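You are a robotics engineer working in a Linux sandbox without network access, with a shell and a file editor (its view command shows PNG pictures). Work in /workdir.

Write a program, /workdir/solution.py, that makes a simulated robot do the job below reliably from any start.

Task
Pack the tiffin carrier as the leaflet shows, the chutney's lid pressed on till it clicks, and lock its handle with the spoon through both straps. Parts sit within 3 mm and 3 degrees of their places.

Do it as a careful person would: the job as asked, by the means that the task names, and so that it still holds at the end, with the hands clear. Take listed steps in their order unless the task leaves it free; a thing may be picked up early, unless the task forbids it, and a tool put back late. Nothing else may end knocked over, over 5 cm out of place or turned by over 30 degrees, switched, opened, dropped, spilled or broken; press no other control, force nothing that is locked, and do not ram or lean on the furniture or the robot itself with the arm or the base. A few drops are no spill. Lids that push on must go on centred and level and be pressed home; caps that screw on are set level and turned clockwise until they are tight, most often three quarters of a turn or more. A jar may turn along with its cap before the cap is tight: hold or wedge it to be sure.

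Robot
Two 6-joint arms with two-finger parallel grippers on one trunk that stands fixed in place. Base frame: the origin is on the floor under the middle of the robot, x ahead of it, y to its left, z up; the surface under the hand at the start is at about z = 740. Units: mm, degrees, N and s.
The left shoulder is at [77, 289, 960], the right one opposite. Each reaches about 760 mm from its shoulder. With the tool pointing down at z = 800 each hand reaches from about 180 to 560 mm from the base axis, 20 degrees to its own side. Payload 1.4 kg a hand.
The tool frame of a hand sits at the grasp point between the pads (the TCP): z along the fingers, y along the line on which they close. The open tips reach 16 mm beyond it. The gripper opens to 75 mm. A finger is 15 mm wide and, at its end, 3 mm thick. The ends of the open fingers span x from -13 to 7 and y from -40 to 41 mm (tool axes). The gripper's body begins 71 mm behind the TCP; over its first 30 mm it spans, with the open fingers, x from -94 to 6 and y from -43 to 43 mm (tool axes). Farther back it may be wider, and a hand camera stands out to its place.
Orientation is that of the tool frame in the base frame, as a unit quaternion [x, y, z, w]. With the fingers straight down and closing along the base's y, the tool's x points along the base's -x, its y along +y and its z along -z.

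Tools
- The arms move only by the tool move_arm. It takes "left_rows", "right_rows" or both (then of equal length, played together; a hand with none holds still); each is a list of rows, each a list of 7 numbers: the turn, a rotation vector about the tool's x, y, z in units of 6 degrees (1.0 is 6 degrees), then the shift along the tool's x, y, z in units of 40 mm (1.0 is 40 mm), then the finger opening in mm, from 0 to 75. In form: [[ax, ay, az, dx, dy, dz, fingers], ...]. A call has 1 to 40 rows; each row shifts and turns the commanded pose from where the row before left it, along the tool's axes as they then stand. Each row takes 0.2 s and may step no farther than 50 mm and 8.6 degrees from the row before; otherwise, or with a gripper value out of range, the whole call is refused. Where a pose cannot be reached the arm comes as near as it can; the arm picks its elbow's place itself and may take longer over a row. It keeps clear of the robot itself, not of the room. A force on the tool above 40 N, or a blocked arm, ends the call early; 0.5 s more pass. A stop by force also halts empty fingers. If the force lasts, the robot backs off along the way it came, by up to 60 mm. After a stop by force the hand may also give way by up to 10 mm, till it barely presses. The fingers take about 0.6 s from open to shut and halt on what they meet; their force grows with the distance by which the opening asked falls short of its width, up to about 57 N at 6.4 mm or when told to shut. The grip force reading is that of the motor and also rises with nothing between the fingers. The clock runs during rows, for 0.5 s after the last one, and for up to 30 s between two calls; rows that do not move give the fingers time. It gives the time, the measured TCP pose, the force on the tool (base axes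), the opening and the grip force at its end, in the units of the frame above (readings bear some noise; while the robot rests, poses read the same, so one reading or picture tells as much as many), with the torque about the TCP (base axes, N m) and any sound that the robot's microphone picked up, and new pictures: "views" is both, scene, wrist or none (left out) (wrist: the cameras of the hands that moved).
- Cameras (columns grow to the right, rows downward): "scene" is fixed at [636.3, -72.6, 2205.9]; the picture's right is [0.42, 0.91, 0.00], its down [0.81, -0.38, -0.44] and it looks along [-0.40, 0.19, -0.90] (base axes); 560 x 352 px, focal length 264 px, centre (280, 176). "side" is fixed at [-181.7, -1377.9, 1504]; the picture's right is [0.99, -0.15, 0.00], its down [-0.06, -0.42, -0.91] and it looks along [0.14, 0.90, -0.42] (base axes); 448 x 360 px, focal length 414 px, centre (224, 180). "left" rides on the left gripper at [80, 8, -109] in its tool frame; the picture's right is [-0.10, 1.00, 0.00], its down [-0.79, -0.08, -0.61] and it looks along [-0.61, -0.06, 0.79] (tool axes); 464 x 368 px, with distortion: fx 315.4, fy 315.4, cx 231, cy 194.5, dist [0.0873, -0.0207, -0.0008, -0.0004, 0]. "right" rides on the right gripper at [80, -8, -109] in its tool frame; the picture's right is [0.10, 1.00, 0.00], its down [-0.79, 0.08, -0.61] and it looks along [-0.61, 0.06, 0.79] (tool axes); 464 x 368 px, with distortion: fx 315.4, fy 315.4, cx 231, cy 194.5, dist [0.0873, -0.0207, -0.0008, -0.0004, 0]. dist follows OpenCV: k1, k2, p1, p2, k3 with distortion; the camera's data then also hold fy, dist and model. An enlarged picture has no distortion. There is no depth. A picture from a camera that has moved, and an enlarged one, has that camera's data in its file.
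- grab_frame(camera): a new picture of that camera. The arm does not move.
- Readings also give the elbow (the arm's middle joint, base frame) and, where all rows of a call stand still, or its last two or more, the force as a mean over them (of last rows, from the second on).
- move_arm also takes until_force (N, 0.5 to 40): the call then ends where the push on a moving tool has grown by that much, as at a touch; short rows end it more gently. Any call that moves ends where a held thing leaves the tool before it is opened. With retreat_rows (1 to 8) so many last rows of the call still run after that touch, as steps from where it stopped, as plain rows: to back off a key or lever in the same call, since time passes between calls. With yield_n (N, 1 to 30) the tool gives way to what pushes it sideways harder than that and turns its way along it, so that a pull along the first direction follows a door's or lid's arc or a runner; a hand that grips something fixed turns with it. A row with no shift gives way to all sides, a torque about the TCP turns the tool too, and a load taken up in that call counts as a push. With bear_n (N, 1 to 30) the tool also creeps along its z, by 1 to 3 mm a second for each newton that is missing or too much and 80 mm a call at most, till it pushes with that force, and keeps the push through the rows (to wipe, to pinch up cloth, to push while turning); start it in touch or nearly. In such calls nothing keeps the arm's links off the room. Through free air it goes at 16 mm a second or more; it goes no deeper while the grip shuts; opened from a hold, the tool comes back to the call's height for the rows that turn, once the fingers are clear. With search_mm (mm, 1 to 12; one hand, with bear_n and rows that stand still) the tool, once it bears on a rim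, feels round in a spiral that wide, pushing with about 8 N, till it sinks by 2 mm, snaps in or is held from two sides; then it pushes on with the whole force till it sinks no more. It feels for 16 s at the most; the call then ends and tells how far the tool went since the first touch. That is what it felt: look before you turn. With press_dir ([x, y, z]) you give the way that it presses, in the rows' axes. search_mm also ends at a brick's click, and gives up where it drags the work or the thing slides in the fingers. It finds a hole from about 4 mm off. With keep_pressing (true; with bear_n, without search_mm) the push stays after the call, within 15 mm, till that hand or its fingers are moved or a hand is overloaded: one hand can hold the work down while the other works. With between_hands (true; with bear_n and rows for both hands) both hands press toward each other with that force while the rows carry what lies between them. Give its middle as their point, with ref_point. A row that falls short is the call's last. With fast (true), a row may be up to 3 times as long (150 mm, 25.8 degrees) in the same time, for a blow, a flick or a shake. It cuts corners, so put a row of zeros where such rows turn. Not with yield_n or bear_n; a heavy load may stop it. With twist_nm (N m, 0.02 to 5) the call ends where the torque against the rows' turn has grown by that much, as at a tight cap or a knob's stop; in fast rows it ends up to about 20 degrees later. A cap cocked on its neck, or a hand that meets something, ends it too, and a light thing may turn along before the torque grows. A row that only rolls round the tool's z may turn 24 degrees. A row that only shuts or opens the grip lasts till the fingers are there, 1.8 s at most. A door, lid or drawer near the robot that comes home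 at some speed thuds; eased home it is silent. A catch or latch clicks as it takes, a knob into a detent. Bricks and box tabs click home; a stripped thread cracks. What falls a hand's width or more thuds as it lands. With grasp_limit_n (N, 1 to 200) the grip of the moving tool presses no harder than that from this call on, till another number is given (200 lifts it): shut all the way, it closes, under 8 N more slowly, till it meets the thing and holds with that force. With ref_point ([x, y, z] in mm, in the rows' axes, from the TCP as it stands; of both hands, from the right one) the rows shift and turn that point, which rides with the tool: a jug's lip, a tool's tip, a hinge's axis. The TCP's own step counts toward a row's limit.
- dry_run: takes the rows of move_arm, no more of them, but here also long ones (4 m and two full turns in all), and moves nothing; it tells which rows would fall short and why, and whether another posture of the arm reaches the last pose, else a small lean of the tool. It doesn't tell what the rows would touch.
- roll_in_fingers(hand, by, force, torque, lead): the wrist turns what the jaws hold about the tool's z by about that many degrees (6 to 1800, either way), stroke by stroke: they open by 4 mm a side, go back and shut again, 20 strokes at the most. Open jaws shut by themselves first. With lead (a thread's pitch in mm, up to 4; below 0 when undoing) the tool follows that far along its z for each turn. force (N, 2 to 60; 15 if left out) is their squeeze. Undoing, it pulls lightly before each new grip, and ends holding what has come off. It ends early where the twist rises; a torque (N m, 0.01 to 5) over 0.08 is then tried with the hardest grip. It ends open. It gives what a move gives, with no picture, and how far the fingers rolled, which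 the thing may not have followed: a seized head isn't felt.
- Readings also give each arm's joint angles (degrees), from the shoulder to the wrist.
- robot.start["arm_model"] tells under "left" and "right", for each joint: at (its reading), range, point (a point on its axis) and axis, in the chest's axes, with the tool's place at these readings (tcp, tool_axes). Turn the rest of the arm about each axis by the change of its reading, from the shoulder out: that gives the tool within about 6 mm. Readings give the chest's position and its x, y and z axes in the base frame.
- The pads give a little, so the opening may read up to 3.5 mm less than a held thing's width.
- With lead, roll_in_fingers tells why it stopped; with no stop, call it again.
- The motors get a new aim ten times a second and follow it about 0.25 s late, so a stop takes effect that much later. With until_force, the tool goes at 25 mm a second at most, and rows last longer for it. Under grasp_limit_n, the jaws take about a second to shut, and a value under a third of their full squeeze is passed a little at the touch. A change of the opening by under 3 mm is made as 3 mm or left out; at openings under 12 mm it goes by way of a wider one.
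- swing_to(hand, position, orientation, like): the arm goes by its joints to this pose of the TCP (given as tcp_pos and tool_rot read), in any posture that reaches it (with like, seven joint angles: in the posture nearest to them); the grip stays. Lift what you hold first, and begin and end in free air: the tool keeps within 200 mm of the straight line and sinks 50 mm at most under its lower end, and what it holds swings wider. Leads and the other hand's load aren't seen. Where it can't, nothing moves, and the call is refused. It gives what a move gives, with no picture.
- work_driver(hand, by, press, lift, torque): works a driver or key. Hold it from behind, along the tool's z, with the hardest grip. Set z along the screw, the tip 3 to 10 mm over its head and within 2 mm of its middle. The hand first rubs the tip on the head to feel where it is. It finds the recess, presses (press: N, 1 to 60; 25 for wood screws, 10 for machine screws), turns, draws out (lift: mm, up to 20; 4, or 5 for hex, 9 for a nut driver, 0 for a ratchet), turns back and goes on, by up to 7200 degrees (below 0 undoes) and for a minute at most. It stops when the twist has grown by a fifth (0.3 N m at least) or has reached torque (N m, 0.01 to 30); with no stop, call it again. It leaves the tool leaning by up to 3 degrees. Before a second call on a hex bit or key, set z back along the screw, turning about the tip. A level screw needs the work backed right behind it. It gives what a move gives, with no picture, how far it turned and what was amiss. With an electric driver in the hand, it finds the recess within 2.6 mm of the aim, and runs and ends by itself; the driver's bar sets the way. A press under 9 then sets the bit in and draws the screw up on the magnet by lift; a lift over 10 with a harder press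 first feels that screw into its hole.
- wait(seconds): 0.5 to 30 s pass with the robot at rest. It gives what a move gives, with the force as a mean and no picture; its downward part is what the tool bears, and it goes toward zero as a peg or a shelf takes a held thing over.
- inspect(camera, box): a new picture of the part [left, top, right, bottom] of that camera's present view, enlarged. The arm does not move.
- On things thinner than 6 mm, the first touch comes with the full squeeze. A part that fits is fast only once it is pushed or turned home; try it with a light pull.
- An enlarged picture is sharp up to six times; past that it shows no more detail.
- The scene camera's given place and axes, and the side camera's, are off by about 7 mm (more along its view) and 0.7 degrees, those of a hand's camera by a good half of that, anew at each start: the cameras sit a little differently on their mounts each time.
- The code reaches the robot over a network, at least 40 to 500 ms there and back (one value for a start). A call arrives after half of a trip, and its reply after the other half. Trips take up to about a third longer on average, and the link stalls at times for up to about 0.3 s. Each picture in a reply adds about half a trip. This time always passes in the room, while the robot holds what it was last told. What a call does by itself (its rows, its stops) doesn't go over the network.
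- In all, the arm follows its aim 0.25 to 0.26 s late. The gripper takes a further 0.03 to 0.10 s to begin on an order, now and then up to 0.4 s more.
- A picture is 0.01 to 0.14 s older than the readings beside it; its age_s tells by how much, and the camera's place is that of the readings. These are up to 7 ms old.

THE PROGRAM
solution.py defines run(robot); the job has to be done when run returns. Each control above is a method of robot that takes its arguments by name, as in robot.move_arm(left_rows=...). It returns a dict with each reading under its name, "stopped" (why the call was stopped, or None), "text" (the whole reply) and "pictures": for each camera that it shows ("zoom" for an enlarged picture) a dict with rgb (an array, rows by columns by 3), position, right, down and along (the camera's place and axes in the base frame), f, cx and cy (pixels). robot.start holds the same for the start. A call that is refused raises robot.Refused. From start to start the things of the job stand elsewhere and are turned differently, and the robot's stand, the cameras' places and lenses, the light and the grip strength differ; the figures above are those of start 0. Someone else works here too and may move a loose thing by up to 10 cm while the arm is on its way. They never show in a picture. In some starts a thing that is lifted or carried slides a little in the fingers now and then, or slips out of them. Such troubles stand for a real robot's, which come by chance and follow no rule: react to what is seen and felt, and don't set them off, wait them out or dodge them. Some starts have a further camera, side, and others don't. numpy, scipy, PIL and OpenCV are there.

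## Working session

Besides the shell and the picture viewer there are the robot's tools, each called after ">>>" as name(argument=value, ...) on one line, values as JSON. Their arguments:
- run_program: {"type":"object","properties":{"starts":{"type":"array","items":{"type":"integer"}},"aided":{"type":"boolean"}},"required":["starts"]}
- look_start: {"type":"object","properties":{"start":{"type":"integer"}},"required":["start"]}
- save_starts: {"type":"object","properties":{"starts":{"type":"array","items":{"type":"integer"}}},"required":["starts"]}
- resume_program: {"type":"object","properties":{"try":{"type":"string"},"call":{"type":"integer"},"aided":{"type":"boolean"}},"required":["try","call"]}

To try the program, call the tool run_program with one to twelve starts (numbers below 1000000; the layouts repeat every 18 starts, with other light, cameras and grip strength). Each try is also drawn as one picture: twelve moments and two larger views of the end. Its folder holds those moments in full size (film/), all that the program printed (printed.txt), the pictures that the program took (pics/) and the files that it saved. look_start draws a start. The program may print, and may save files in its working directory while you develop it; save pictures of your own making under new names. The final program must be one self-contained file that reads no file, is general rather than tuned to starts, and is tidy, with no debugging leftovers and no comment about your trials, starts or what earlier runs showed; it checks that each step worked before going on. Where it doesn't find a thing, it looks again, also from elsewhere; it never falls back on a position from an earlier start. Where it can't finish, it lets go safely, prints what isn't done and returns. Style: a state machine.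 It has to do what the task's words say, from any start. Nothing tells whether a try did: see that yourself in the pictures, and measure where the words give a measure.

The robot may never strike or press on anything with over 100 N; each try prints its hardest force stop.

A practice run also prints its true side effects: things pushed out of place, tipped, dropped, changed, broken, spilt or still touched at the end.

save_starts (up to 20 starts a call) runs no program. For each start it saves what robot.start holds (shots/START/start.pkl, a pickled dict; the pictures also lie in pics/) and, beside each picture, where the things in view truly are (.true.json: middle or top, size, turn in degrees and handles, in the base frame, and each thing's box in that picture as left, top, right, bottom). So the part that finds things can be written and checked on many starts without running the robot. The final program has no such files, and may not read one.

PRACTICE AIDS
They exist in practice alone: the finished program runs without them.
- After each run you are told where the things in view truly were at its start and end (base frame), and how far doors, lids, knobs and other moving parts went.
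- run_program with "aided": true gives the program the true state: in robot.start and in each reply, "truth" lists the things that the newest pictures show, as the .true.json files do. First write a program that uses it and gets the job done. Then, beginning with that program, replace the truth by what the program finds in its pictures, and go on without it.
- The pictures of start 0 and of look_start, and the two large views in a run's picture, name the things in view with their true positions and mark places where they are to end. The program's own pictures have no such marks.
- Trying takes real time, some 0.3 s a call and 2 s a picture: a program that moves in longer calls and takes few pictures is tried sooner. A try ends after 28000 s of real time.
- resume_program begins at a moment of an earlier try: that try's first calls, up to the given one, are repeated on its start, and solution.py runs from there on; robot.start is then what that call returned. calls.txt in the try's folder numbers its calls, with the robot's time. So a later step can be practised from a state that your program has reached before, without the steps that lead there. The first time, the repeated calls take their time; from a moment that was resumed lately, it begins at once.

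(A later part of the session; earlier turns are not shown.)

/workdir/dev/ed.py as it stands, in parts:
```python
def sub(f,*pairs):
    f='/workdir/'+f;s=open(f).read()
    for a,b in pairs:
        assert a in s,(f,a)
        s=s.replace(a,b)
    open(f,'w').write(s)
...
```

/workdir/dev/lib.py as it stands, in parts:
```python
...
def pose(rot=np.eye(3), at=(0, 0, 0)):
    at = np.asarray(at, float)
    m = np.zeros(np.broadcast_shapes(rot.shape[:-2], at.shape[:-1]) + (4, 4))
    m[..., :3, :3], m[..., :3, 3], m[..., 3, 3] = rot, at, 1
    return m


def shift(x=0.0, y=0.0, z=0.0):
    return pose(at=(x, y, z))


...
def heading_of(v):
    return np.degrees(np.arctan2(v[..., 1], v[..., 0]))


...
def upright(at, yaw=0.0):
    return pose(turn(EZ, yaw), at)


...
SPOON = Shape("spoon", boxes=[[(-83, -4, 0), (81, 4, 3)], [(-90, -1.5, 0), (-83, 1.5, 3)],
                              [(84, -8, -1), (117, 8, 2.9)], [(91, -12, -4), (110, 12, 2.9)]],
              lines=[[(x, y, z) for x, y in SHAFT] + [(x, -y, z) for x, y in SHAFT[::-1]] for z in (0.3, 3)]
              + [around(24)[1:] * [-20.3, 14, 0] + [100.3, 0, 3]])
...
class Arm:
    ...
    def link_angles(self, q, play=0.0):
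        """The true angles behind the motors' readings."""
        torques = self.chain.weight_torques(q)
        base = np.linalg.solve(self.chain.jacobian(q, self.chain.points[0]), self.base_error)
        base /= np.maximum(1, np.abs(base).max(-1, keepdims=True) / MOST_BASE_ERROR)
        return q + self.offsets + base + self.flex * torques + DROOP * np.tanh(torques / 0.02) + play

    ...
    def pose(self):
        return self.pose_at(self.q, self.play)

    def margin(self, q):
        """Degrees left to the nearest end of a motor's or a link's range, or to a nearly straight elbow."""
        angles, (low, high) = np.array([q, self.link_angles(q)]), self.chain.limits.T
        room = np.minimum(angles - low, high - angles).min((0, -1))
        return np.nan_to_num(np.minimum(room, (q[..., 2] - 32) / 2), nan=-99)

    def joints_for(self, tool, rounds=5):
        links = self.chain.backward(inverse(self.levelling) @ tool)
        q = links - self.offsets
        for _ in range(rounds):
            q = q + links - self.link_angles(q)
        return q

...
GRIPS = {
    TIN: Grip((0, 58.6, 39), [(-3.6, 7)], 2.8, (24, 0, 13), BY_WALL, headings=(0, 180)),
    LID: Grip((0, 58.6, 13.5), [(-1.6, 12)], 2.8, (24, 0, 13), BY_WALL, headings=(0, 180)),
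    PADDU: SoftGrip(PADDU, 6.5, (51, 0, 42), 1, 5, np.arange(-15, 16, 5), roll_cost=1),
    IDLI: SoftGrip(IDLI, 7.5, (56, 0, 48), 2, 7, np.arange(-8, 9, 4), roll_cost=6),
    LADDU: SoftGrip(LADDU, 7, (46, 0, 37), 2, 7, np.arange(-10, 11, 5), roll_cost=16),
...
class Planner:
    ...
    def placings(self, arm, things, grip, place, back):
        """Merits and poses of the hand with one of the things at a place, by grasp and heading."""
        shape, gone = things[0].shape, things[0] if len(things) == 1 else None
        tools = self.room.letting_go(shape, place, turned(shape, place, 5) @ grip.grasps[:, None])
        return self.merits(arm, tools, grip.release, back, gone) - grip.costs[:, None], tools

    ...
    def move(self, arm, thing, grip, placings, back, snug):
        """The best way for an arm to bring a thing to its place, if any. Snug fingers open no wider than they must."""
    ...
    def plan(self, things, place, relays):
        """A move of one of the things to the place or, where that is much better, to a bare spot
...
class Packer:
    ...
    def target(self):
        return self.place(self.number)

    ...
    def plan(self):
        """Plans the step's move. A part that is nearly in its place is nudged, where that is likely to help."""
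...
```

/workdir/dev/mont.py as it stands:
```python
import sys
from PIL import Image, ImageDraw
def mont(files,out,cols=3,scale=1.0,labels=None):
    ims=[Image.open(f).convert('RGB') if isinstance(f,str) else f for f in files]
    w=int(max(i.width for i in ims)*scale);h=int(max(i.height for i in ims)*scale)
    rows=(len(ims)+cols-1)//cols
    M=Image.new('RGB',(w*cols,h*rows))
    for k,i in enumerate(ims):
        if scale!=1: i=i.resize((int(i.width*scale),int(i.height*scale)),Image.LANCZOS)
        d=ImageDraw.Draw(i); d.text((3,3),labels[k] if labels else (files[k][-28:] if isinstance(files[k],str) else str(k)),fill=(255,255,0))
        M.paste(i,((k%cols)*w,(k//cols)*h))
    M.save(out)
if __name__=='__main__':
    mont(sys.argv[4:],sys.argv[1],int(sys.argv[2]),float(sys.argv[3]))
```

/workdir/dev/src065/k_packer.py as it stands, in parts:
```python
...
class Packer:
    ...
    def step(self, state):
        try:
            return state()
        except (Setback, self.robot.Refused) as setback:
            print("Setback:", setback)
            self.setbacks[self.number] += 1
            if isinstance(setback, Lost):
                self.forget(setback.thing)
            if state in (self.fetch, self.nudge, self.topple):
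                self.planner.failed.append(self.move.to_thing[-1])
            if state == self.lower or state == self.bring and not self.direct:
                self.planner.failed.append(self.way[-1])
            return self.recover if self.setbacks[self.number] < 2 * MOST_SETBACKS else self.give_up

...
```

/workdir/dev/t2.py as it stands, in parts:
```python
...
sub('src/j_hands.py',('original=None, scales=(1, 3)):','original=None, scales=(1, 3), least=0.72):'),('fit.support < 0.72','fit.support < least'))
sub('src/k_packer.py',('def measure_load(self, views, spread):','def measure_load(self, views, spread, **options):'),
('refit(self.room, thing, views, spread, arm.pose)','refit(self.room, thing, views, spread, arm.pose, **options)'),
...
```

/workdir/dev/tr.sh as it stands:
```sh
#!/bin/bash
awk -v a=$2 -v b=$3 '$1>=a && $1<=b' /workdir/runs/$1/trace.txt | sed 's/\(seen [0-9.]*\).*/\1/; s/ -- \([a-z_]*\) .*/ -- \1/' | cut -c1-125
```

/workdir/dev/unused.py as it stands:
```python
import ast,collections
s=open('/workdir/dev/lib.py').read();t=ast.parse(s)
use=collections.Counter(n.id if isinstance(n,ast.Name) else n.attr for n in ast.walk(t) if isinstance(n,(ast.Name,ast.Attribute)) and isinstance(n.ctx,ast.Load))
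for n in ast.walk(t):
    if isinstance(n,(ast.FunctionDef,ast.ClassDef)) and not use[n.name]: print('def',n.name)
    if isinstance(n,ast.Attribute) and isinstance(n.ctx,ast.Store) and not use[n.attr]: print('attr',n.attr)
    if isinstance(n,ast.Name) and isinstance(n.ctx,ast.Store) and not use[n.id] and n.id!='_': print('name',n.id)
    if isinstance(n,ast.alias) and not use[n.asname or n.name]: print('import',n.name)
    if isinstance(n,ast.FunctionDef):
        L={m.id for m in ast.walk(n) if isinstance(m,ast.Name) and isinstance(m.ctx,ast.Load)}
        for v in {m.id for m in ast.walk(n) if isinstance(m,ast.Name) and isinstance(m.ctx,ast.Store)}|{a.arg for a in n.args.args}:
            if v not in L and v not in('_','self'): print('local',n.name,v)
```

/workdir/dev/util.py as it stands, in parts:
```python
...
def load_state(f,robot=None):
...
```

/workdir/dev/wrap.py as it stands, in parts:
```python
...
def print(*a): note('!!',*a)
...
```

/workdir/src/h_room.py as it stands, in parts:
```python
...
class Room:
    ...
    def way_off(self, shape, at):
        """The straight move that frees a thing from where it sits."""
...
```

```bash
cd /workdir; cat src/j_hands.py; cat dev/build.py
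```

```text
# ----------------------------------------------------------------------------------------------
# Taking things up and putting them down, by the sight of the hand that does it
# ----------------------------------------------------------------------------------------------

class Lost(Setback):
    """A thing is not where it was."""

    def __init__(self, thing):
        super().__init__("the %s is not where it was" % thing.shape.name)
        self.thing = thing


def grazing(eye, point):
    """Whether an eye is too low over a point to tell how far away it is."""
    return unit(eye - point)[2] < 0.56


def refit(room, thing, views, spread, axes=None, original=None, scales=(1, 3)):
    """Measures a thing's pose anew, close to where it is thought to be and then in a wider range. False if it
    is hidden. Food may lie askew, but only its middle counts."""
    shape, fits = thing.shape, []
    others = [other for other in room.things + room.loads() if other not in (thing, original)]
    for scale in scales:
        askew = np.repeat([0, 8 * (shape.soft and scale > 1)], 3)
        fits.append(Fit(shape, thing.pose, views, scale * np.array(spread) + askew, others, axes))
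        if fits[0].seen < 0.11:
            return False
        if fits[-1].support > 0.85:
            break
    fit = fits[np.argmax([fit.support * (fit.seen >= 0.11) - 0.05 * scale for fit, scale in zip(fits, scales)])]
    if fit.support < 0.55:
        raise Lost(thing)
    fitted = shift(*transform(fit.pose, shape.middle) - thing.middle) @ thing.pose if shape.soft else fit.pose
    eye = views[0].pose[:3, 3]
    unsure = unit(eye - thing.middle) * (len(views) == 1 and not spread[3] and grazing(eye, thing.middle))
    thing.pose = shift(*unsure * (unsure @ (thing.pose - fitted)[:3, 3])) @ fitted
    return True


def enter(room, arm, way):
    """Brings the hand through free air to the first of some poses and then along the others."""
    room.travel(arm, arm.joints_for(way[0]))
    arm.way_back = way[:1]
    for tool in way[1:]:
        arm.glide(tool)
        arm.way_back.append(tool)


def leave(arm):
    """Takes the hand back into free air by the way it came."""
    if arm.way_back:
        arm.creep(arm.way_back.pop(), 30, 2.5, tries=1)
    while arm.way_back:
        arm.glide(arm.way_back.pop(), step=10)


def approach(room, move):
    """Brings a hand to a thing, looking at it twice on the way. Tells the pose that the hand is to have there."""
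    arm, thing, (*way, tool) = move.arm, move.thing, move.to_thing
    arm.fingers(move.opening)
    enter(room, arm, way)
    planned, back = thing.pose, unit((way[-1] - tool)[:3, 3])
    for distance in (30, 0):
        refit(room, thing, [arm.look_at(thing.skin)], [2.5, 2.5, 0.7, 0, 0, 0 if thing.shape in ROUND else 1.5])
        change = thing.pose @ inverse(planned)
        if length((change @ tool - tool)[:3, 3]) > 7:
            raise Setback("the %s has moved" % thing.shape.name)
        arm.way_back[-1], goal = change @ way[-1], change @ tool
        if not arm.creep(shift(*distance * back) @ goal, 16 + distance, 1.0, tries=4):
            raise Lost(thing)
    arm.settle(goal, 1.1, tries=5)
    return goal


def seize(room, move):
    arm, thing, grip = move.arm, move.thing, move.grip
    goal = approach(room, move)
    grip.close(arm)
    if not grip.holds(arm):
        arm.fingers(move.opening)
        raise Lost(thing)
    arm.held, arm.grip = thing, grip
    arm.grasp = shift(*(inverse(arm.pose) @ goal)[:3, 3] * [1, 0, 1]) @ inverse(move.grasp)
    room.things.remove(thing)


def refit_load(room, arm, views, spread, scales=(1, 3)):
    """Measures how the held thing lies between the pads, along which it may slide and turn."""
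    shape = arm.held.shape
    squeezed = [[middle, (radii[0], arm.width / 2 + 0.4, radii[2])] for middle, radii in shape.balls]
    thing = Thing(Shape(shape.name, balls=squeezed, soft=True) if shape.soft else shape, arm.pose @ arm.grasp)
    refit(room, thing, views, spread, arm.pose, arm.held, scales)
    arm.grasp = inverse(arm.pose) @ thing.pose


def look_in_hand(room, arm, scales):
    view = arm.look_at(transform(arm.pose @ arm.grasp, arm.held.shape.skin))
    refit_load(room, arm, [view], arm.grip.slack, scales)


def hand_for(arm, place, planned):
    """The hand's pose that puts the held thing at a place, turned as planned as far as it may be."""
    shape, as_planned = arm.held.shape, planned @ arm.grasp
    if shape.soft:
        return shift(*transform(place, shape.middle) - transform(as_planned, shape.middle)) @ planned
    alike = turned_like(place, as_planned)
    if shape not in ROUND:
        alike = place @ upright(np.zeros(3), 180.0 * (place[:3, 0] @ as_planned[:3, 0] < 0))
    return alike @ inverse(arm.grasp)
import sys,glob
s=''.join(open(f).read() for f in sorted(glob.glob('/workdir/src/*.py')))
open('/workdir/dev/lib.py','w').write(s)
if sys.argv[1:]!=['-']:
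    open('/workdir/solution.py','w').write(s.rstrip('\n')+'\n'+''.join('\n\n'+open(f).read() for f in sys.argv[1:]))
```

```bash
cd /workdir; export OMP_NUM_THREADS=1 OPENBLAS_NUM_THREADS=1; grep -n "def load_state" -A14 dev/dv.py; ls runs/065_start138 | head -80 | tr '\n' ' '; grep 'MOVE 16' runs/06[35]_*/trace.txt | cut -c1-100; sed -n 1,140p src/c_arm.py | grep -n "def margin" -A14
```

```text
calls.pkl calls.txt film film.png fits.pkl log000.pkl log001.pkl log002.pkl log003.pkl log004.pkl log005.pkl log006.pkl log007.pkl log008.pkl log009.pkl log010.pkl log011.pkl log012.pkl log013.pkl log014.pkl log015.pkl log016.pkl log017.pkl log018.pkl log019.pkl log020.pkl log021.pkl log022.pkl log023.pkl log024.pkl log025.pkl log026.pkl log027.pkl log028.pkl log029.pkl log030.pkl log031.pkl log032.pkl log033.pkl log034.pkl log035.pkl log036.pkl log037.pkl log038.pkl log039.pkl pics printed.txt solution.py state0000_survey.pkl state0103_choose.pkl state0103_fetch.pkl state0103_orient.pkl state0103_plan.pkl state0119_sight.pkl state0122_bring.pkl state0125_lower.pkl state0163_release.pkl state0172_check.pkl state0172_choose.pkl state0176_choose.pkl state0178_fetch.pkl state0178_plan.pkl state0199_sight.pkl state0201_bring.pkl state0204_lower.pkl state0223_release.pkl state0228_check.pkl state0228_choose.pkl state0232_choose.pkl state0233_fetch.pkl state0233_plan.pkl state0251_sight.pkl state0253_bring.pkl state0256_lower.pkl state0264_release.pkl state0269_check.pkl state0269_choose.pkl state0273_choose.pkl state0275_fetch.pkl state0275_plan.pkl runs/063_start125/trace.txt:992 == MOVE 16 spoon r 80,15,0 87,15,0 m-0.2 
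runs/063_start126/trace.txt:917 == MOVE 16 spoon r -90,-20,0 -77,-20,0 m-1.2 
runs/063_start127/trace.txt:953 == MOVE 16 spoon r 83,10,0 86,10,0 m-0.2 
runs/063_start128/trace.txt:918 == MOVE 16 spoon r 92,0,0 99,0,0 m-0.4 
runs/063_start130/trace.txt:1327 == MOVE 16 spoon r 83,35,0 84,35,0 m-0.7 
runs/063_start130/trace.txt:1424 == MOVE 16 spoon r 85,20,0 85,20,0 m-3.3 
runs/063_start131/trace.txt:1027 == MOVE 16 spoon r -97,5,0 -77,5,0 m-0.5 
runs/063_start132/trace.txt:1191 == MOVE 16 spoon r 90,10,-4 110,10,-4 m-1.3 
runs/063_start133/trace.txt:920 == MOVE 16 spoon r 84,30,0 11,30,0 m-0.4 
runs/063_start134/trace.txt:993 == MOVE 16 spoon r 74,30,0 87,30,0 m-0.4 
runs/063_start135/trace.txt:1372 == MOVE 16 spoon r 90,40,0 88,40,0 m-0.8 
runs/063_start135/trace.txt:1406 == MOVE 16 spoon r 86,40,0 88,40,0 m-0.7 
runs/063_start136/trace.txt:1038 == MOVE 16 spoon r 90,40,0 93,40,0 m-1.0 
runs/065_start137/trace.txt:1255 == MOVE 16 spoon r -91,0,20 -60,0,20 m-3.5 RELAY
runs/065_start137/trace.txt:1295 == MOVE 16 spoon r 120,4,0 74,5,0 m-1.7 
runs/065_start138/trace.txt:1247 == MOVE 16 spoon r -90,-25,12 150,-25,12 m-3.5 RELAY
runs/065_start138/trace.txt:1291 == MOVE 16 spoon r 151,1,4 -77,0,4 m-4.1 
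runs/065_start138/trace.txt:1461 == MOVE 16 spoon r 150,1,4 -77,0,4 m-4.0 
runs/065_start138/trace.txt:1568 == MOVE 16 spoon r 150,1,4 -77,0,4 m-3.7 
runs/065_start138/trace.txt:1685 == MOVE 16 spoon r 150,1,4 -77,0,4 m-3.9 
runs/065_start139/trace.txt:1077 == MOVE 16 spoon r 106,0,-12 90,0,-12 m-1.8 RELAY
runs/065_start139/trace.txt:1117 == MOVE 16 spoon r 90,9,0 69,10,0 m-1.2 
runs/065_start140/trace.txt:975 == MOVE 16 spoon r -96,0,4 60,0,4 m-1.3 RELAY
runs/065_start140/trace.txt:1020 == MOVE 16 spoon l -120,5,4 -29,5,4 m-3.5 
runs/065_start141/trace.txt:981 == MOVE 16 spoon r 103,20,0 78,20,0 m-0.4 
runs/065_start142/trace.txt:1487 == MOVE 16 spoon r 85,10,-4 94,10,-4 m-2.7 
runs/065_start143/trace.txt:1146 == MOVE 16 spoon r 80,15,0 86,15,0 m-0.2 
runs/065_start144/trace.txt:1006 == MOVE 16 spoon r 91,30,-4 103,30,-4 m-1.5 
runs/065_start145/trace.txt:1079 == MOVE 16 spoon r 82,10,0 85,10,0 m-0.2 
runs/065_start146/trace.txt:1003 == MOVE 16 spoon r 92,0,0 98,0,0 m-0.4 
runs/065_start147/trace.txt:1112 == MOVE 16 spoon r 91,0,-24 90,0,-24 m-8.6 RELAY
runs/065_start147/trace.txt:1154 == MOVE 16 spoon r 90,-1,0 79,0,0 m-0.4 
runs/065_start148/trace.txt:1028 == MOVE 16 spoon r 83,35,0 88,35,0 m-0.7 
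134:    def margin(self, q):
135-        """Degrees left to the nearest end of a motor's or a link's range, or to a nearly straight elbow."""
136-        angles, (low, high) = np.array([q, self.link_angles(q)]), self.chain.limits.T
137-        room = np.minimum(angles - low, high - angles).min((0, -1))
138-        return np.nan_to_num(np.minimum(room, (q[..., 2] - 32) / 2), nan=-99)
139-
140-    def joints_for(self, tool, rounds=5):
```

```bash
cd /workdir; export OMP_NUM_THREADS=1 OPENBLAS_NUM_THREADS=1; grep -n "load_state" dev/*.py | head -3; ls runs/065_start138 | grep 'state1[2-9]' | tr '\n' ' '; sed -n 1,25p dev/t62.py; dev/tr.sh 065_start138 1506 1841 | grep -v ' F[0-9]' | grep -v 'settle r \[28' | head -60
```

```text
dev/acc.py:9:        p,_=load_state(f);a=p.move.arm
dev/acc.py:16:        q,_=load_state(nx[0]);e2=(q.move.thing.pose-q.place(p.number))[:3,3]
dev/acc2.py:9:        p,_=load_state(f);a=p.move.arm
state1200_fetch.pkl state1200_plan.pkl state1218_sight.pkl state1220_bring.pkl state1223_lower.pkl state1236_release.pkl state1241_check.pkl state1241_choose.pkl state1245_choose.pkl state1247_fetch.pkl state1247_plan.pkl state1266_bring.pkl state1269_lower.pkl state1279_release.pkl state1283_choose.pkl state1283_search.pkl state1289_choose.pkl state1291_fetch.pkl state1291_plan.pkl state1313_sight.pkl state1316_bring.pkl state1324_thread.pkl state1370_recover.pkl state1376_bring.pkl state1376_put_aside.pkl state1379_lower.pkl state1393_release.pkl state1397_choose.pkl state1397_search.pkl state1403_review.pkl state1461_choose.pkl state1461_fetch.pkl state1461_plan.pkl state1478_sight.pkl state1481_bring.pkl state1489_recover.pkl state1492_bring.pkl state1492_put_aside.pkl state1495_lower.pkl state1502_release.pkl state1506_choose.pkl state1506_search.pkl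 state1512_review.pkl state1568_choose.pkl state1568_fetch.pkl state1568_plan.pkl state1586_sight.pkl state1589_bring.pkl state1598_thread.pkl state1606_recover.pkl state1611_bring.pkl state1611_put_aside.pkl state1614_lower.pkl state1623_release.pkl state1627_choose.pkl state1627_search.pkl state1633_review.pkl state1685_choose.pkl state1685_fetch.pkl state1685_plan.pkl state1702_sight.pkl state1705_bring.pkl state1713_thread.pkl state1832_release.pkl state1836_check.pkl state1836_choose.pkl state1840_choose.pkl state1841_report.pkl from dv import *
import sys
name=sys.argv[1];runs=sys.argv[2].split(',');N=int(sys.argv[3]);shape=ALLSH[name]
tot=Counter()
for r in runs:
    fs=sorted(glob.glob(f'/workdir/runs/058_start{r}/state*plan.pkl'))
    for f in fs[::-1]:
        p,_=load_state(f)
        if LEAFLET[p.number].shape is shape and not p.placings[p.number]: break
    room=p.room;s=[t for t in room.things if t.shape is shape and t not in p.parts()][0]
    rng=np.random.default_rng(int(r));n=0;out=[]
    while n<N:
        s.pose=upright([rng.uniform(230,560),rng.uniform(-260,330),TABLE_Z+2.5*(shape is SPOON)],rng.uniform(-180,180))
        if gap_to([t for t in room.things if t is not s],s.skin,50).min()<6 or s.skin[:,0].min()<190 or room.on_carrier(s.pose) or s.skin[:,1].max()>room.left_edge: continue
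        n+=1;t=time.time();m,d=p.planner.plan([s],p.target(),0)
        k='none' if not m else 'direct' if d else 'relay';tot[k]+=1;tot['t']+=time.time()-t
        if not m: out.append([*np.round(s.pose[:2,3]).astype(int).tolist(),round(heading_of(s.pose[:3,0]))])
    print(r,np.round(room.frame.pose[:2,3]),round(room.left_edge),out,flush=True)
print(name,tot)
1506 fingers r (75,) 75.0 0.1
1506 -- choose
1506 -- search
1512 -- review
1568 -- choose
1568 -- plan
1568 == MOVE 16 spoon r 150,1,4 -77,0,4 m-3.7 
1569 fingers r (44,) 44.0 0.1
1582 fingers r (18, 200) 26.5 46.2
1586 -- sight
1589 -- bring
1598 -- thread
1602 settle r [550.8 -255.1 906.8] [18.4 -0.1 1.8 -0.1 -4.4 0.1] F [4.5 0.5 -0.4]
1606 !! Setback: the right arm cannot reach there
1606 -- recover
1607 fingers r (18.0, 200) 26.5 45.3
1609 settle r [552.8 -263 902.2] [0.5 0.2 2.5 0.3 -0.4 0.1] F [8.9 0.2 1.2]
1611 -- put_aside
1611 -- bring
1614 -- lower
1623 -- release
1624 fingers r (38,) 38.5 0.0
1627 fingers r (75,) 75.0 0.1
1627 -- choose
1627 -- search
1633 -- review
1685 -- choose
1685 -- plan
1685 == MOVE 16 spoon r 150,1,4 -77,0,4 m-3.9 
1686 fingers r (44,) 44.0 0.1
1698 fingers r (18, 200) 26.5 46.2
1702 -- sight
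1705 -- bring
1713 -- thread
1717 settle r [550.2 -253.9 908.] [1.2 0.3 -1.9 0.1 0 0.2] F [3.7 -0.4 -1.4]
1725 settle r [550.4 -254.7 907.8] [5 0.6 -2.5 -0.3 -0.7 0.2] F [3.5 0 -1.8]
1730 settle r [550.4 -254.9 907.7] [3.6 0 -0.8 -0.3 -0.6 0.] F [-1.5 0.3 -3.1]
1735 settle r [550.3 -254.9 907.4] [4.4 -0.5 2.4 -0.2 -1.1 0.] F [1.4 0.3 -0.8]
1740 settle r [550.2 -254.8 907.3] [4 -0.3 -2.5 -0.3 -1 -0.] F [-11.4 0.8 -1.9]
1745 settle r [550.2 -254.8 907.2] [3.7 -0.3 -4.8 0.4 -0.8 -0.] F [6.1 -0.5 -1.]
1750 settle r [550.3 -255.2 907.2] [6.6 -0.1 -2.8 -0.1 -1.7 -0.] F [-3.4 0.5 -0.9]
1755 settle r [547.6 -243.6 907.2] [4 -3.5 1.1 -0.8 -1 -0.1] F [8.5 -2.5 0.7]
1760 settle r [547.7 -243.9 907.2] [3 -2.8 -0.2 -0.8 -1.3 -0.3] F [9 -1.1 1.]
1765 settle r [547.5 -243.6 907.2] [9.7 -1.1 -1.9 -0.5 -2.2 0.1] F [3.9 -1.4 1.8]
1770 settle r [547.4 -243.5 907.] [4.3 -2 1.2 -0.2 -1.1 -0.3] F [-3.2 0.1 -1.9]
1775 settle r [547.4 -243.5 906.9] [7.5 -3.5 0.9 -0.5 -2 -0.2] F [-2.8 -1.1 -0.3]
1780 settle r [547.4 -243.8 906.7] [9 0.3 0.3 0.2 -2 0.1] F [-12.6 0 -2.8]
1785 settle r [545.1 -234.2 906.6] [1.5 1.8 0.7 -0.3 -0.4 0.2] F [5.1 0.3 0.5]
1790 settle r [542.2 -214.7 907.1] [-1.2 -0.6 -0.2 0.4 0.2 -0.4] F [-8.4 -0.1 -1.4]
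1794 settle r [537.7 -197 907.] [-0.6 0.1 0.4 0.1 0.2 -0.1] F [4.6 0.6 0.3]
1795 settle r [533.2 -179.3 906.9] [-0.4 1.7 0 0.1 0.1 0.1] F [3.8 -0.1 -0.1]
1799 settle r [528.8 -161.5 906.8] [-0.5 1 1 0 0.1 -0.] F [-1.1 -1.6 -1.4]
1801 settle r [524.3 -143.8 906.7] [-0.1 1.6 0.3 0 0.1 0.1] F [0.3 0.7 -0.4]
1803 settle r [519.9 -126.1 906.6] [-0.5 0.5 -0.8 0.1 0 -0.1] F [2.8 1 -0.6]
1810 settle r [520.3 -126.6 906.5] [-0.3 -0.5 -1.7 0.2 0.1 -0.1] F [1.2 0.1 -0.3]
1813 settle r [520.2 -126.5 906.5] [-0.4 0.8 -1.1 0.4 0.1 -0.1] F [4.8 0.1 0.4]
1818 settle r [518.9 -120.7 906.4] [-1.6 0.1 -1 0.6 0.6 -0.2] F [0.4 -1 -0.2]
1820 settle r [516.7 -110.8 906.5] [0.2 1.3 1.4 -0.2 -0.1 -0.] F [-2.7 -1.3 -0.6]
1824 settle r [514.3 -99.6 906.5] [-0.5 0.1 -0.1 -0.1 -0.1 -0.1] F [3.6 1.7 0.6]
1826 settle r [511.7 -89.6 905.] [0.5 0.9 1.3 0 -0.4 0.2] F [0 0.5 -0.6]
```

```bash
cd /workdir; sed -n 75,314p src/c_arm.py
```

```text
        middles = (points[..., 1:3, :] + points[..., 2:4, :]) / 2
        hand = transform(tool, [-35, 0, -100])
        centres = [middles[..., 0, :], middles[..., 1, :], points[..., 4, :], points[..., 5, :], hand]
        torques = np.zeros(q.shape)
        for link, (mass, centre) in enumerate(zip(LINK_MASSES, centres), 2):
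            lever = np.cross(axes, centre[..., None, :] - points)[..., 2] / 1000
            torques[..., :link] -= 9.81 * mass * lever[..., :link]
        return torques


class Arm:
    """One arm. Its poses are true ones: the calibration is applied to the motors' readings."""

    def __init__(self, robot, side):
        self.robot, self.side = robot, side
        self.sign = 1 if side == "left" else -1
        model = robot.start["arm_model"][side]
        self.chain = Chain(model, np.round(robot.start["chest position"]))
        self.q = np.array(model["at"])[JOINTS]
        self.read_mount = inverse(self.chain.forward(self.q)) @ camera_pose(robot.start["pictures"][side])
        self.mount = self.read_mount.copy()
        self.offsets, self.base_error, self.flex = np.zeros(6), np.zeros(6), FLEX.copy()
        self.play, self.levelling = np.zeros(6), np.eye(4)
        self.aim, self.lag, self.load = self.q.copy(), FRICTION_LAG.copy(), 0.0
        self.doubt = np.diag(np.r_[AIM_DOUBT, np.full(6, 0.06), 0] ** 2)
        self.opening, self.way_back, self.trail = 75.0, [], []
        self.twin, self.held, self.grip, self.grasp = None, None, None, None
        self.read(robot.start)
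        self.first_view = View(self, robot.start["pictures"][side])

    # Readings

    def read(self, reply):
        """Takes in a reply; the rounded joint angles are sharpened with the tool's pose."""
        q = np.array(reply[self.side + "_joint angles"])[JOINTS]
        rot = Rotation.from_quat(reply[self.side + "_tool_rot"]).as_matrix()
        tool = pose(rot, reply[self.side + "_tcp_pos"])
        weights = np.array([0.3, 0.3, 0.3, 0.6, 0.6, 0.6])
        jac = self.chain.jacobian(q, tool[:3, 3]) * weights[:, None]
        miss = twist_between(self.chain.forward(q), tool) * weights
        q = q + np.linalg.solve(jac.T @ jac + np.eye(6), jac.T @ miss)
        self.play = np.clip(self.play - (q - self.q), -GEAR_PLAY, GEAR_PLAY)
        self.q, self.reply = q, reply
        self.width, self.squeeze = reply[self.side + "_gripper_width"], reply[self.side + "_finger_force"]

    def link_angles(self, q, play=0.0):
        """The true angles behind the motors' readings."""
        torques = self.chain.weight_torques(q)
        base = np.linalg.solve(self.chain.jacobian(q, self.chain.points[0]), self.base_error)
        base /= np.maximum(1, np.abs(base).max(-1, keepdims=True) / MOST_BASE_ERROR)
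        return q + self.offsets + base + self.flex * torques + DROOP * np.tanh(torques / 0.02) + play

    def pose_at(self, q, play=0.0):
        return self.levelling @ self.chain.forward(self.link_angles(q, play))

    @property
    def pose(self):
        return self.pose_at(self.q, self.play)

    def margin(self, q):
        """Degrees left to the nearest end of a motor's or a link's range, or to a nearly straight elbow."""
        angles, (low, high) = np.array([q, self.link_angles(q)]), self.chain.limits.T
        room = np.minimum(angles - low, high - angles).min((0, -1))
        return np.nan_to_num(np.minimum(room, (q[..., 2] - 32) / 2), nan=-99)

    def joints_for(self, tool, rounds=5):
        links = self.chain.backward(inverse(self.levelling) @ tool)
        q = links - self.offsets
        for _ in range(rounds):
            q = q + links - self.link_angles(q)
        return q

    # Motion

    def send(self, aims, **options):
        """Plays joint aims as rows of move_arm."""
        tools = self.chain.forward(np.vstack([self.aim, aims]))
        steps = inverse(tools[:-1]) @ tools[1:]
        rows = np.c_[to_rotvec(steps[:, :3, :3]) / 6, steps[:, :3, 3] / 40,
                     np.full(len(steps), self.opening)]
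        for first in range(0, len(rows), 40):
            chunk = {self.side + "_rows": rows[first:first + 40].tolist()}
            leaning = "leant on" in self.reply["text"]
            self.read(self.robot.move_arm(**chunk, **options))
            self.twin.read(self.reply)
            self.aim = aims[first:first + 40][-1].copy()
            if self.reply["stopped"] or "out of reach" in self.reply["text"]:
                for arm in (self, self.twin):
                    arm.aim = arm.q.copy()
                    arm.doubt[:6, :6] += np.diag(AIM_DOUBT**2)
                raise Setback("the %s arm was stopped: %s" % (self.side, self.reply["stopped"] or "out of reach"))
            if "leant on" in self.reply["text"] and not leaning:
                raise Setback("the %s arm touches something" % self.side)
            if self.held and not self.grip.holds(self):
                raise Setback("the %s has slipped out of the fingers" % self.held.shape.name)

    def sag(self, q):
        """Degrees by which each joint gives way for a newton of load."""
        return np.degrees(self.chain.jacobian(q, self.chain.forward(q)[:3, 3])[2]) / 1000 / STIFFNESS

    def jitter(self):
        """Covariance of where the joints come to rest after a move."""
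        by_aim = np.linalg.inv(self.chain.jacobian(self.q, self.chain.forward(self.q)[:3, 3])) * AIM_JITTER
        return by_aim @ by_aim.T + 0.08**2 * np.eye(6)

    def follow(self, path):
        """Moves through joint angles, aiming ahead of each moving joint by its friction lag."""
        start = self.q
        moves = np.diff(np.vstack([start, path]), axis=0)
        ways = np.sign(moves) * (np.abs(moves).sum(0) > 0.03)
        lags = self.lag + LOADED_LAG * np.abs(self.chain.weight_torques(path))
        aims = np.clip(path + ways * lags + self.load * self.sag(path[-1]), *(self.chain.limits + [1, -1]).T)
        aims = in_rows(self.chain, np.vstack([self.aim, aims]))
        self.send(np.vstack([aims, aims[-1] + 0.003, aims[-1]]))
        self.learn(ways[-1], lags[-1], self.q - start)
        self.play = np.where(np.abs(moves[-1]) > 2 * GEAR_PLAY, -GEAR_PLAY * ways[-1], self.play)

    def learn(self, ways, lags, moved):
        """Kalman update, from the joints that were to move, of the commanded pose (which the robot
        does not tell), of the friction lags and of the load."""
        used, sag, jitter = np.flatnonzero(ways), self.sag(self.q), self.jitter()
        by_aim = np.linalg.inv(self.chain.jacobian(self.q, np.array([400, 0, 800])))
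        effect = np.c_[by_aim, np.diag(ways), sag]
        self.doubt += np.diag(np.r_[AIM_DOUBT / 35, np.full(6, 0.002), 0] ** 2)
        spread = effect @ self.doubt @ effect.T + jitter
        usual = np.sqrt(np.diag(spread))
        surprise = self.aim - self.q - self.load * sag - ways * (lags - 0.5 * usual * (np.abs(moved) < 0.04))
        if not self.way_back and length((surprise / usual)[used]) > 6:
            self.aim = self.aim - surprise
            self.doubt[:6, :6] += np.diag(AIM_DOUBT**2)
            return
        gain = self.doubt @ effect[used].T @ np.linalg.inv(spread[np.ix_(used, used)])
        change = gain @ np.clip(surprise, -2 * usual, 2 * usual)[used]
        self.doubt -= gain @ effect[used] @ self.doubt
        self.aim, self.lag, self.load = self.aim - by_aim @ change[:6], self.lag + change[6:12], self.load + change[12]

    def correction(self, miss, point, weights):
        """The joint step against a miss that moves only those joints which are worth their jitter."""
        links, jitter = self.link_angles(self.q), self.jitter()
        gearing = (self.link_angles(self.q + np.eye(6)) - links).T
        jac = weights @ self.chain.jacobian(links, transform(self.pose, point)) @ gearing
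        best, step = np.inf, np.zeros(6)
        for used in grid(*[(0, 1)] * 6)[1:]:
            part = jac * used
            candidate = np.linalg.solve(part.T @ part + 1e-3 * np.eye(6), part.T @ miss)
            cost = np.sum((miss - part @ candidate) ** 2) + 0.5 * np.trace(part @ jitter @ part.T)
            if cost < best:
                best, step = cost, candidate
        return step + np.where(step != 0, self.play + GEAR_PLAY * np.sign(step), 0)

    def settle(self, goal, within, point=(0, 0, 0), tries=14, loose=np.zeros(3)):
        """Brings a point of the hand to its goal by small corrections. A miss in the loose direction counts less."""
        ref, weights = pose(at=point), np.diag([1, 1, 1, 1.2, 1.2, 1.2])
        weights[:3, :3] -= 0.6 * np.outer(loose, loose)
        for attempt in range(tries):
            miss = weights @ twist_between(self.pose @ ref, goal @ ref)
            if max(length(miss[:3]), 0.7 * length(miss[3:])) < within * (1 + 0.04 * attempt):
                break
            self.follow((self.q + self.correction(miss, point, weights))[None])

    def glide(self, goal, step=15.0):
        """Moves the hand along a straight line."""
        start = self.pose
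        twist = twist_between(start, goal)
        count = int(max(length(twist[:3]) / step, length(twist[3:]) / 4)) + 1
        path = self.joints_for(nudged(start, np.linspace(0, 1, count + 1)[1:, None] * twist))
        if self.margin(path).min() < -4:
            raise Setback("the %s arm cannot reach there" % self.side)
        travel = path[-1] - self.q - self.play
        still = np.abs(path - self.q - self.play).max(0) < 0.12
        self.follow(np.where(still, self.q, path + GEAR_PLAY * np.sign(travel)))

    def creep(self, goal, stride, within, point=(0, 0, 0), tries=3):
        """Moves a point of the hand along a straight line, bringing it back into line after each
        stride. False if something bars the way."""
        travel = (goal - self.pose)[:3, 3]
        way = travel / max(length(travel), 8)
        for share in np.linspace(1, 0, int(length(travel) / stride) + 2)[1:]:
            stop = shift(*-share * travel) @ goal
            self.glide(stop, step=5)
            reached = self.pose
            self.settle(stop, within, point, tries, way)
            if min(transform(stop - [reached, self.pose], point) @ way) > 4:
                return False
        return True

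    def swing(self, *postures, step=5.0):
        """Moves along straight lines in joint space."""
        self.follow(joint_path([self.q, *postures], step)[1:])

    def bear(self, rest, point, force):
        """From joint angles at which a point of the hand touches something, winds up the joints'
        springs so that the point pushes with a force."""
        jac = self.chain.jacobian(self.link_angles(rest), transform(self.pose_at(rest), point))
        aim = rest + np.degrees(jac[:3]).T @ force / 1000 / STIFFNESS
        self.send(in_rows(self.chain, np.linspace(self.aim, aim, 6)[[0, 1, 2, 3, 4, 5, 5, 5]]))

    def fingers(self, opening, force=200):
        """Moves the fingers, with the joints' springs let down so that friction holds the arm still."""
        self.opening = float(np.clip(opening, 0, 75))
        for _ in range(3):
            rest = self.q + self.load / 2 * self.sag(self.q)
            with suppress(Setback):
                self.send(in_rows(self.chain, np.array([self.aim] + 5 * [rest])), grasp_limit_n=force)
                break
        self.load = self.doubt[12] = self.doubt[:, 12] = 0.0
        self.doubt[12, 12] = 1.0

    # Camera

    def look(self):
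        return View(self, self.robot.grab_frame(camera=self.side)["pictures"][self.side])

    def look_at(self, points):
        """An enlarged picture of some points, with at most four pixels to the millimetre."""
        first, size = self.first_view, np.array(self.first_view.rgb.shape[1::-1])
        local = transform(inverse(self.pose @ self.mount), points)
        pixels = np.clip(first.project(transform(first.pose, local)), 0, size)
        share = max(((np.ptp(pixels, axis=0) + 44) / size).max(), first.focal / (4 * length(local).mean()))
        half = size * np.clip(share, 0.18, 1) / 2
        middle = np.clip((pixels.min(0) + pixels.max(0)) / 2, half, size - half)
        box = np.rint([*(middle - half), *(middle + half)]).astype(int).tolist()
        return View(self, self.robot.inspect(camera=self.side, box=box)["pictures"]["zoom"])


def joint_path(postures, step):
    parts = [np.asarray(postures[0], float)[None]]
    for a, b in itertools.pairwise(np.asarray(postures, float)):
        parts.append(np.linspace(a, b, int(np.abs(b - a).max() / step) + 2)[1:])
    return np.vstack(parts)


def in_rows(chain, aims):
    """Subdivides joint aims so that no step is too long for a row. The first aim is left out."""
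    tools = chain.forward(aims)
    steps = inverse(tools[:-1]) @ tools[1:]
    counts = np.maximum(length(steps[:, :3, 3]) / 42, length(to_rotvec(steps[:, :3, :3])) / 7.5)
    return np.vstack([np.linspace(a, b, int(n) + 2)[1:] for a, b, n in zip(aims, aims[1:], counts)])
```

```bash
cd /workdir/dev; export OMP_NUM_THREADS=1 OPENBLAS_NUM_THREADS=1; python3 build.py -; cat > t66.py <<'E'
from dv import *
np.set_printoptions(precision=1,suppress=True,linewidth=170)
p,_=load_state('/workdir/runs/065_start138/state1370_recover.pkl');a=p.move.arm
print(a.q,a.link_angles(a.q),a.aim,a.chain.limits.T,a.margin(a.q))
p,_=load_state('/workdir/runs/065_start138/state1291_plan.pkl')
s=[t for t in p.room.things if t.shape is SPOON]
print(p.room.frame.pose[:3,3],heading_of(p.room.frame.pose[:3,0]))
for flip in (0,180):
  place=p.target()@upright(np.zeros(3),flip);back=p.room.way_off(SPOON,place)
  for a in p.arms:
    m,t=p.planner.placings(a,s,GRIPS[SPOON],place,back)
    for i in np.argsort(-m[:,0])[:8]:
        if m[i,0]<-50: break
        T=t[i,0];qq=a.joints_for(np.array([T,shift(*back)@T]))
        print(flip,a.side,m[i,0].round(1),T[:3,2],T[:3,0],a.margin(qq),qq[1])
E
python3 t66.py
```

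```text
[-1.6 59.3 33.7 85.8 80.7 76.9] [-1.8 55.8 40.3 81.6 80.6 75.1] [-1.  58.  34.9 86.  79.3 76.9] [[-148.  -88.    2.  -88.    2. -118.]
 [ 173.  118.  175.   88.  178.  118.]] 0.8286172014318574
[491.2   7.7 739.3] -76.86153373079614
0 right -1.3 [ 0.   0.2 -1. ] [ 0.2 -1.  -0.2] [5.3 6.2] [  4.9  53.2  44.5  80.5  79.4 -96.7]
0 right -1.3 [ 0.1 -0.1 -1. ] [-0.2  1.  -0.1] [6.7 5.1] [ 0.7 54.6 42.2 78.8 94.  79.3]
0 right -1.4 [ 0.1 -0.2 -1. ] [-0.2  1.  -0.2] [4.9 6.6] [ 2.5 52.8 45.3 76.7 99.1 80.9]
0 right -1.4 [ 0.   0.3 -1. ] [ 0.2 -0.9 -0.3] [7.  4.4] [  3.1  55.1  40.8  83.5  74.4 -98.7]
0 right -1.7 [ 0.   0.1 -1. ] [ 0.2 -1.  -0.1] [3.2 7.7] [  6.7  51.8  47.4  78.   84.5 -94.7]
0 right -1.7 [ 0.1  0.  -1. ] [-0.2  1.   0. ] [8.2 3.1] [-1.  57.1 38.2 81.4 89.  77.6]
0 right -2.1 [ 0.1 -0.2 -1. ] [-0.2  0.9 -0.3] [2.1 7.9] [  4.3  51.4  47.8  75.1 104.3  82.6]
0 right -2.5 [ 0.   0.2 -1. ] [ 0.2 -1.  -0.2] [5. 6.] [  4.9  53.2  44.   80.9  79.4 -96.7]
180 left -0.1 [ 0.  -0.2 -1. ] [-0.2  1.  -0.2] [15.1 26.4] [  3.6  23.6  93.3  61.6  79.7 -69. ]
180 left -0.1 [ 0.1 -0.3 -1. ] [-0.2  0.9 -0.3] [18.3 27.8] [  1.3  22.4  94.9  60.2  74.8 -71.1]
180 left -0.1 [ 0.  -0.1 -1. ] [-0.2  1.  -0.1] [11.5 24.8] [  5.9  25.1  91.5  63.2  84.6 -67. ]
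180 left -0.1 [ 0.1 -0.3 -0.9] [-0.2  0.9 -0.3] [21.1 29.1] [ -1.1  21.6  96.5  58.9  69.8 -73.2]
180 left -0.2 [ 0.1 -0.4 -0.9] [-0.2  0.9 -0.4] [23.8 30. ] [ -3.4  21.   97.8  58.   64.7 -75.3]
180 left -0.3 [ 0.1 -0.5 -0.9] [-0.2  0.8 -0.5] [26.2 30.8] [ -5.8  20.8  99.   57.2  59.5 -77.5]
180 left -0.3 [-0. -0. -1.] [-0.2  1.   0. ] [ 5.6 23. ] [  8.   26.9  89.5  65.   89.4 -64.9]
180 left -0.4 [ 0.1 -0.6 -0.8] [-0.2  0.8 -0.6] [28.6 31.2] [ -8.1  21.  100.   56.8  54.4 -79.9]
```

```bash
cd /workdir/dev; export OMP_NUM_THREADS=1 OPENBLAS_NUM_THREADS=1; cat > t66.py <<'E'
from dv import *
np.set_printoptions(precision=1,suppress=True,linewidth=170)
p0,_=load_state('/workdir/runs/065_start138/state1324_thread.pkl')
for n in (0,1,2):
    p,_=load_state('/workdir/runs/065_start138/state1461_plan.pkl')
    p.planner.failed+= [p0.way[-1]]*n
    s=[t for t in p.room.things if t.shape is SPOON]
    for relays in (1,p.relays[p.number]):
        m,d=p.planner.plan(s,p.target(),relays)
        a=m.arm
        print(n,relays,d,a.side,round(m.merit,1),m.to_place[-1][:3,2],m.to_place[-1][:3,0],a.margin(a.joints_for(np.array(m.to_place))))
E
python3 t66.py
```

```text
0 1 True right -4.0 [ 0.1  0.  -1. ] [-0.2  1.   0. ] [1.8 3.1 8.2]
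0 2 True right -4.0 [ 0.1  0.  -1. ] [-0.2  1.   0. ] [1.8 3.1 8.2]
1 1 True right -4.7 [ 0.   0.1 -1. ] [ 0.2 -1.  -0.1] [6.8 7.7 3.1]
1 2 True right -4.7 [ 0.   0.1 -1. ] [ 0.2 -1.  -0.1] [6.8 7.7 3.1]
2 1 True right -4.7 [ 0.   0.1 -1. ] [ 0.2 -1.  -0.1] [6.8 7.7 3.1]
2 2 True right -4.7 [ 0.   0.1 -1. ] [ 0.2 -1.  -0.1] [6.8 7.7 3.1]
```

```bash
cd /workdir; export OMP_NUM_THREADS=1 OPENBLAS_NUM_THREADS=1; python3 - <<'E'
import sys;sys.path.insert(0,'dev')
from ed import *
sub('src/k_packer.py',("if state == self.lower or state == self.bring and not self.direct:","if state in (self.lower, self.thread) or state == self.bring and not self.direct:"))
E
python3 dev/build.py && python3 -m py_compile solution.py; awk 'length>120' solution.py | wc -l; python3 dev/unused.py; grep -n "open(\|cfg\|pickle\|/workdir\|print(" solution.py; head -30 solution.py; wc solution.py; cp -r src dev/src066
```

```text
0
1968:            print("Setback:", setback)
2405:        print("Not done: " + ", ".join(undone) if undone else "The carrier is packed and locked.")
"""Packs a tiffin carrier as its leaflet shows and locks the handle with the spoon."""
import itertools
from collections import Counter
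from contextlib import contextmanager, suppress
from functools import cached_property, reduce
from typing import NamedTuple

import cv2
import numpy as np
from scipy import ndimage
from scipy.spatial.transform import Rotation


class Setback(Exception):
    """A step did not work out and has to be taken up afresh."""


# ----------------------------------------------------------------------------------------------
# Geometry (mm and degrees; poses are 4 x 4 matrices, and most functions also take stacks of them)
# ----------------------------------------------------------------------------------------------

EX, EY, EZ = np.eye(3)
FINGERS_DOWN = np.diag([-1.0, 1.0, -1.0])
TABLE_Z = 740.0


def length(v):
    return np.sqrt(np.einsum("...i,...i", v, v))


  2409  15182 127134 solution.py
```

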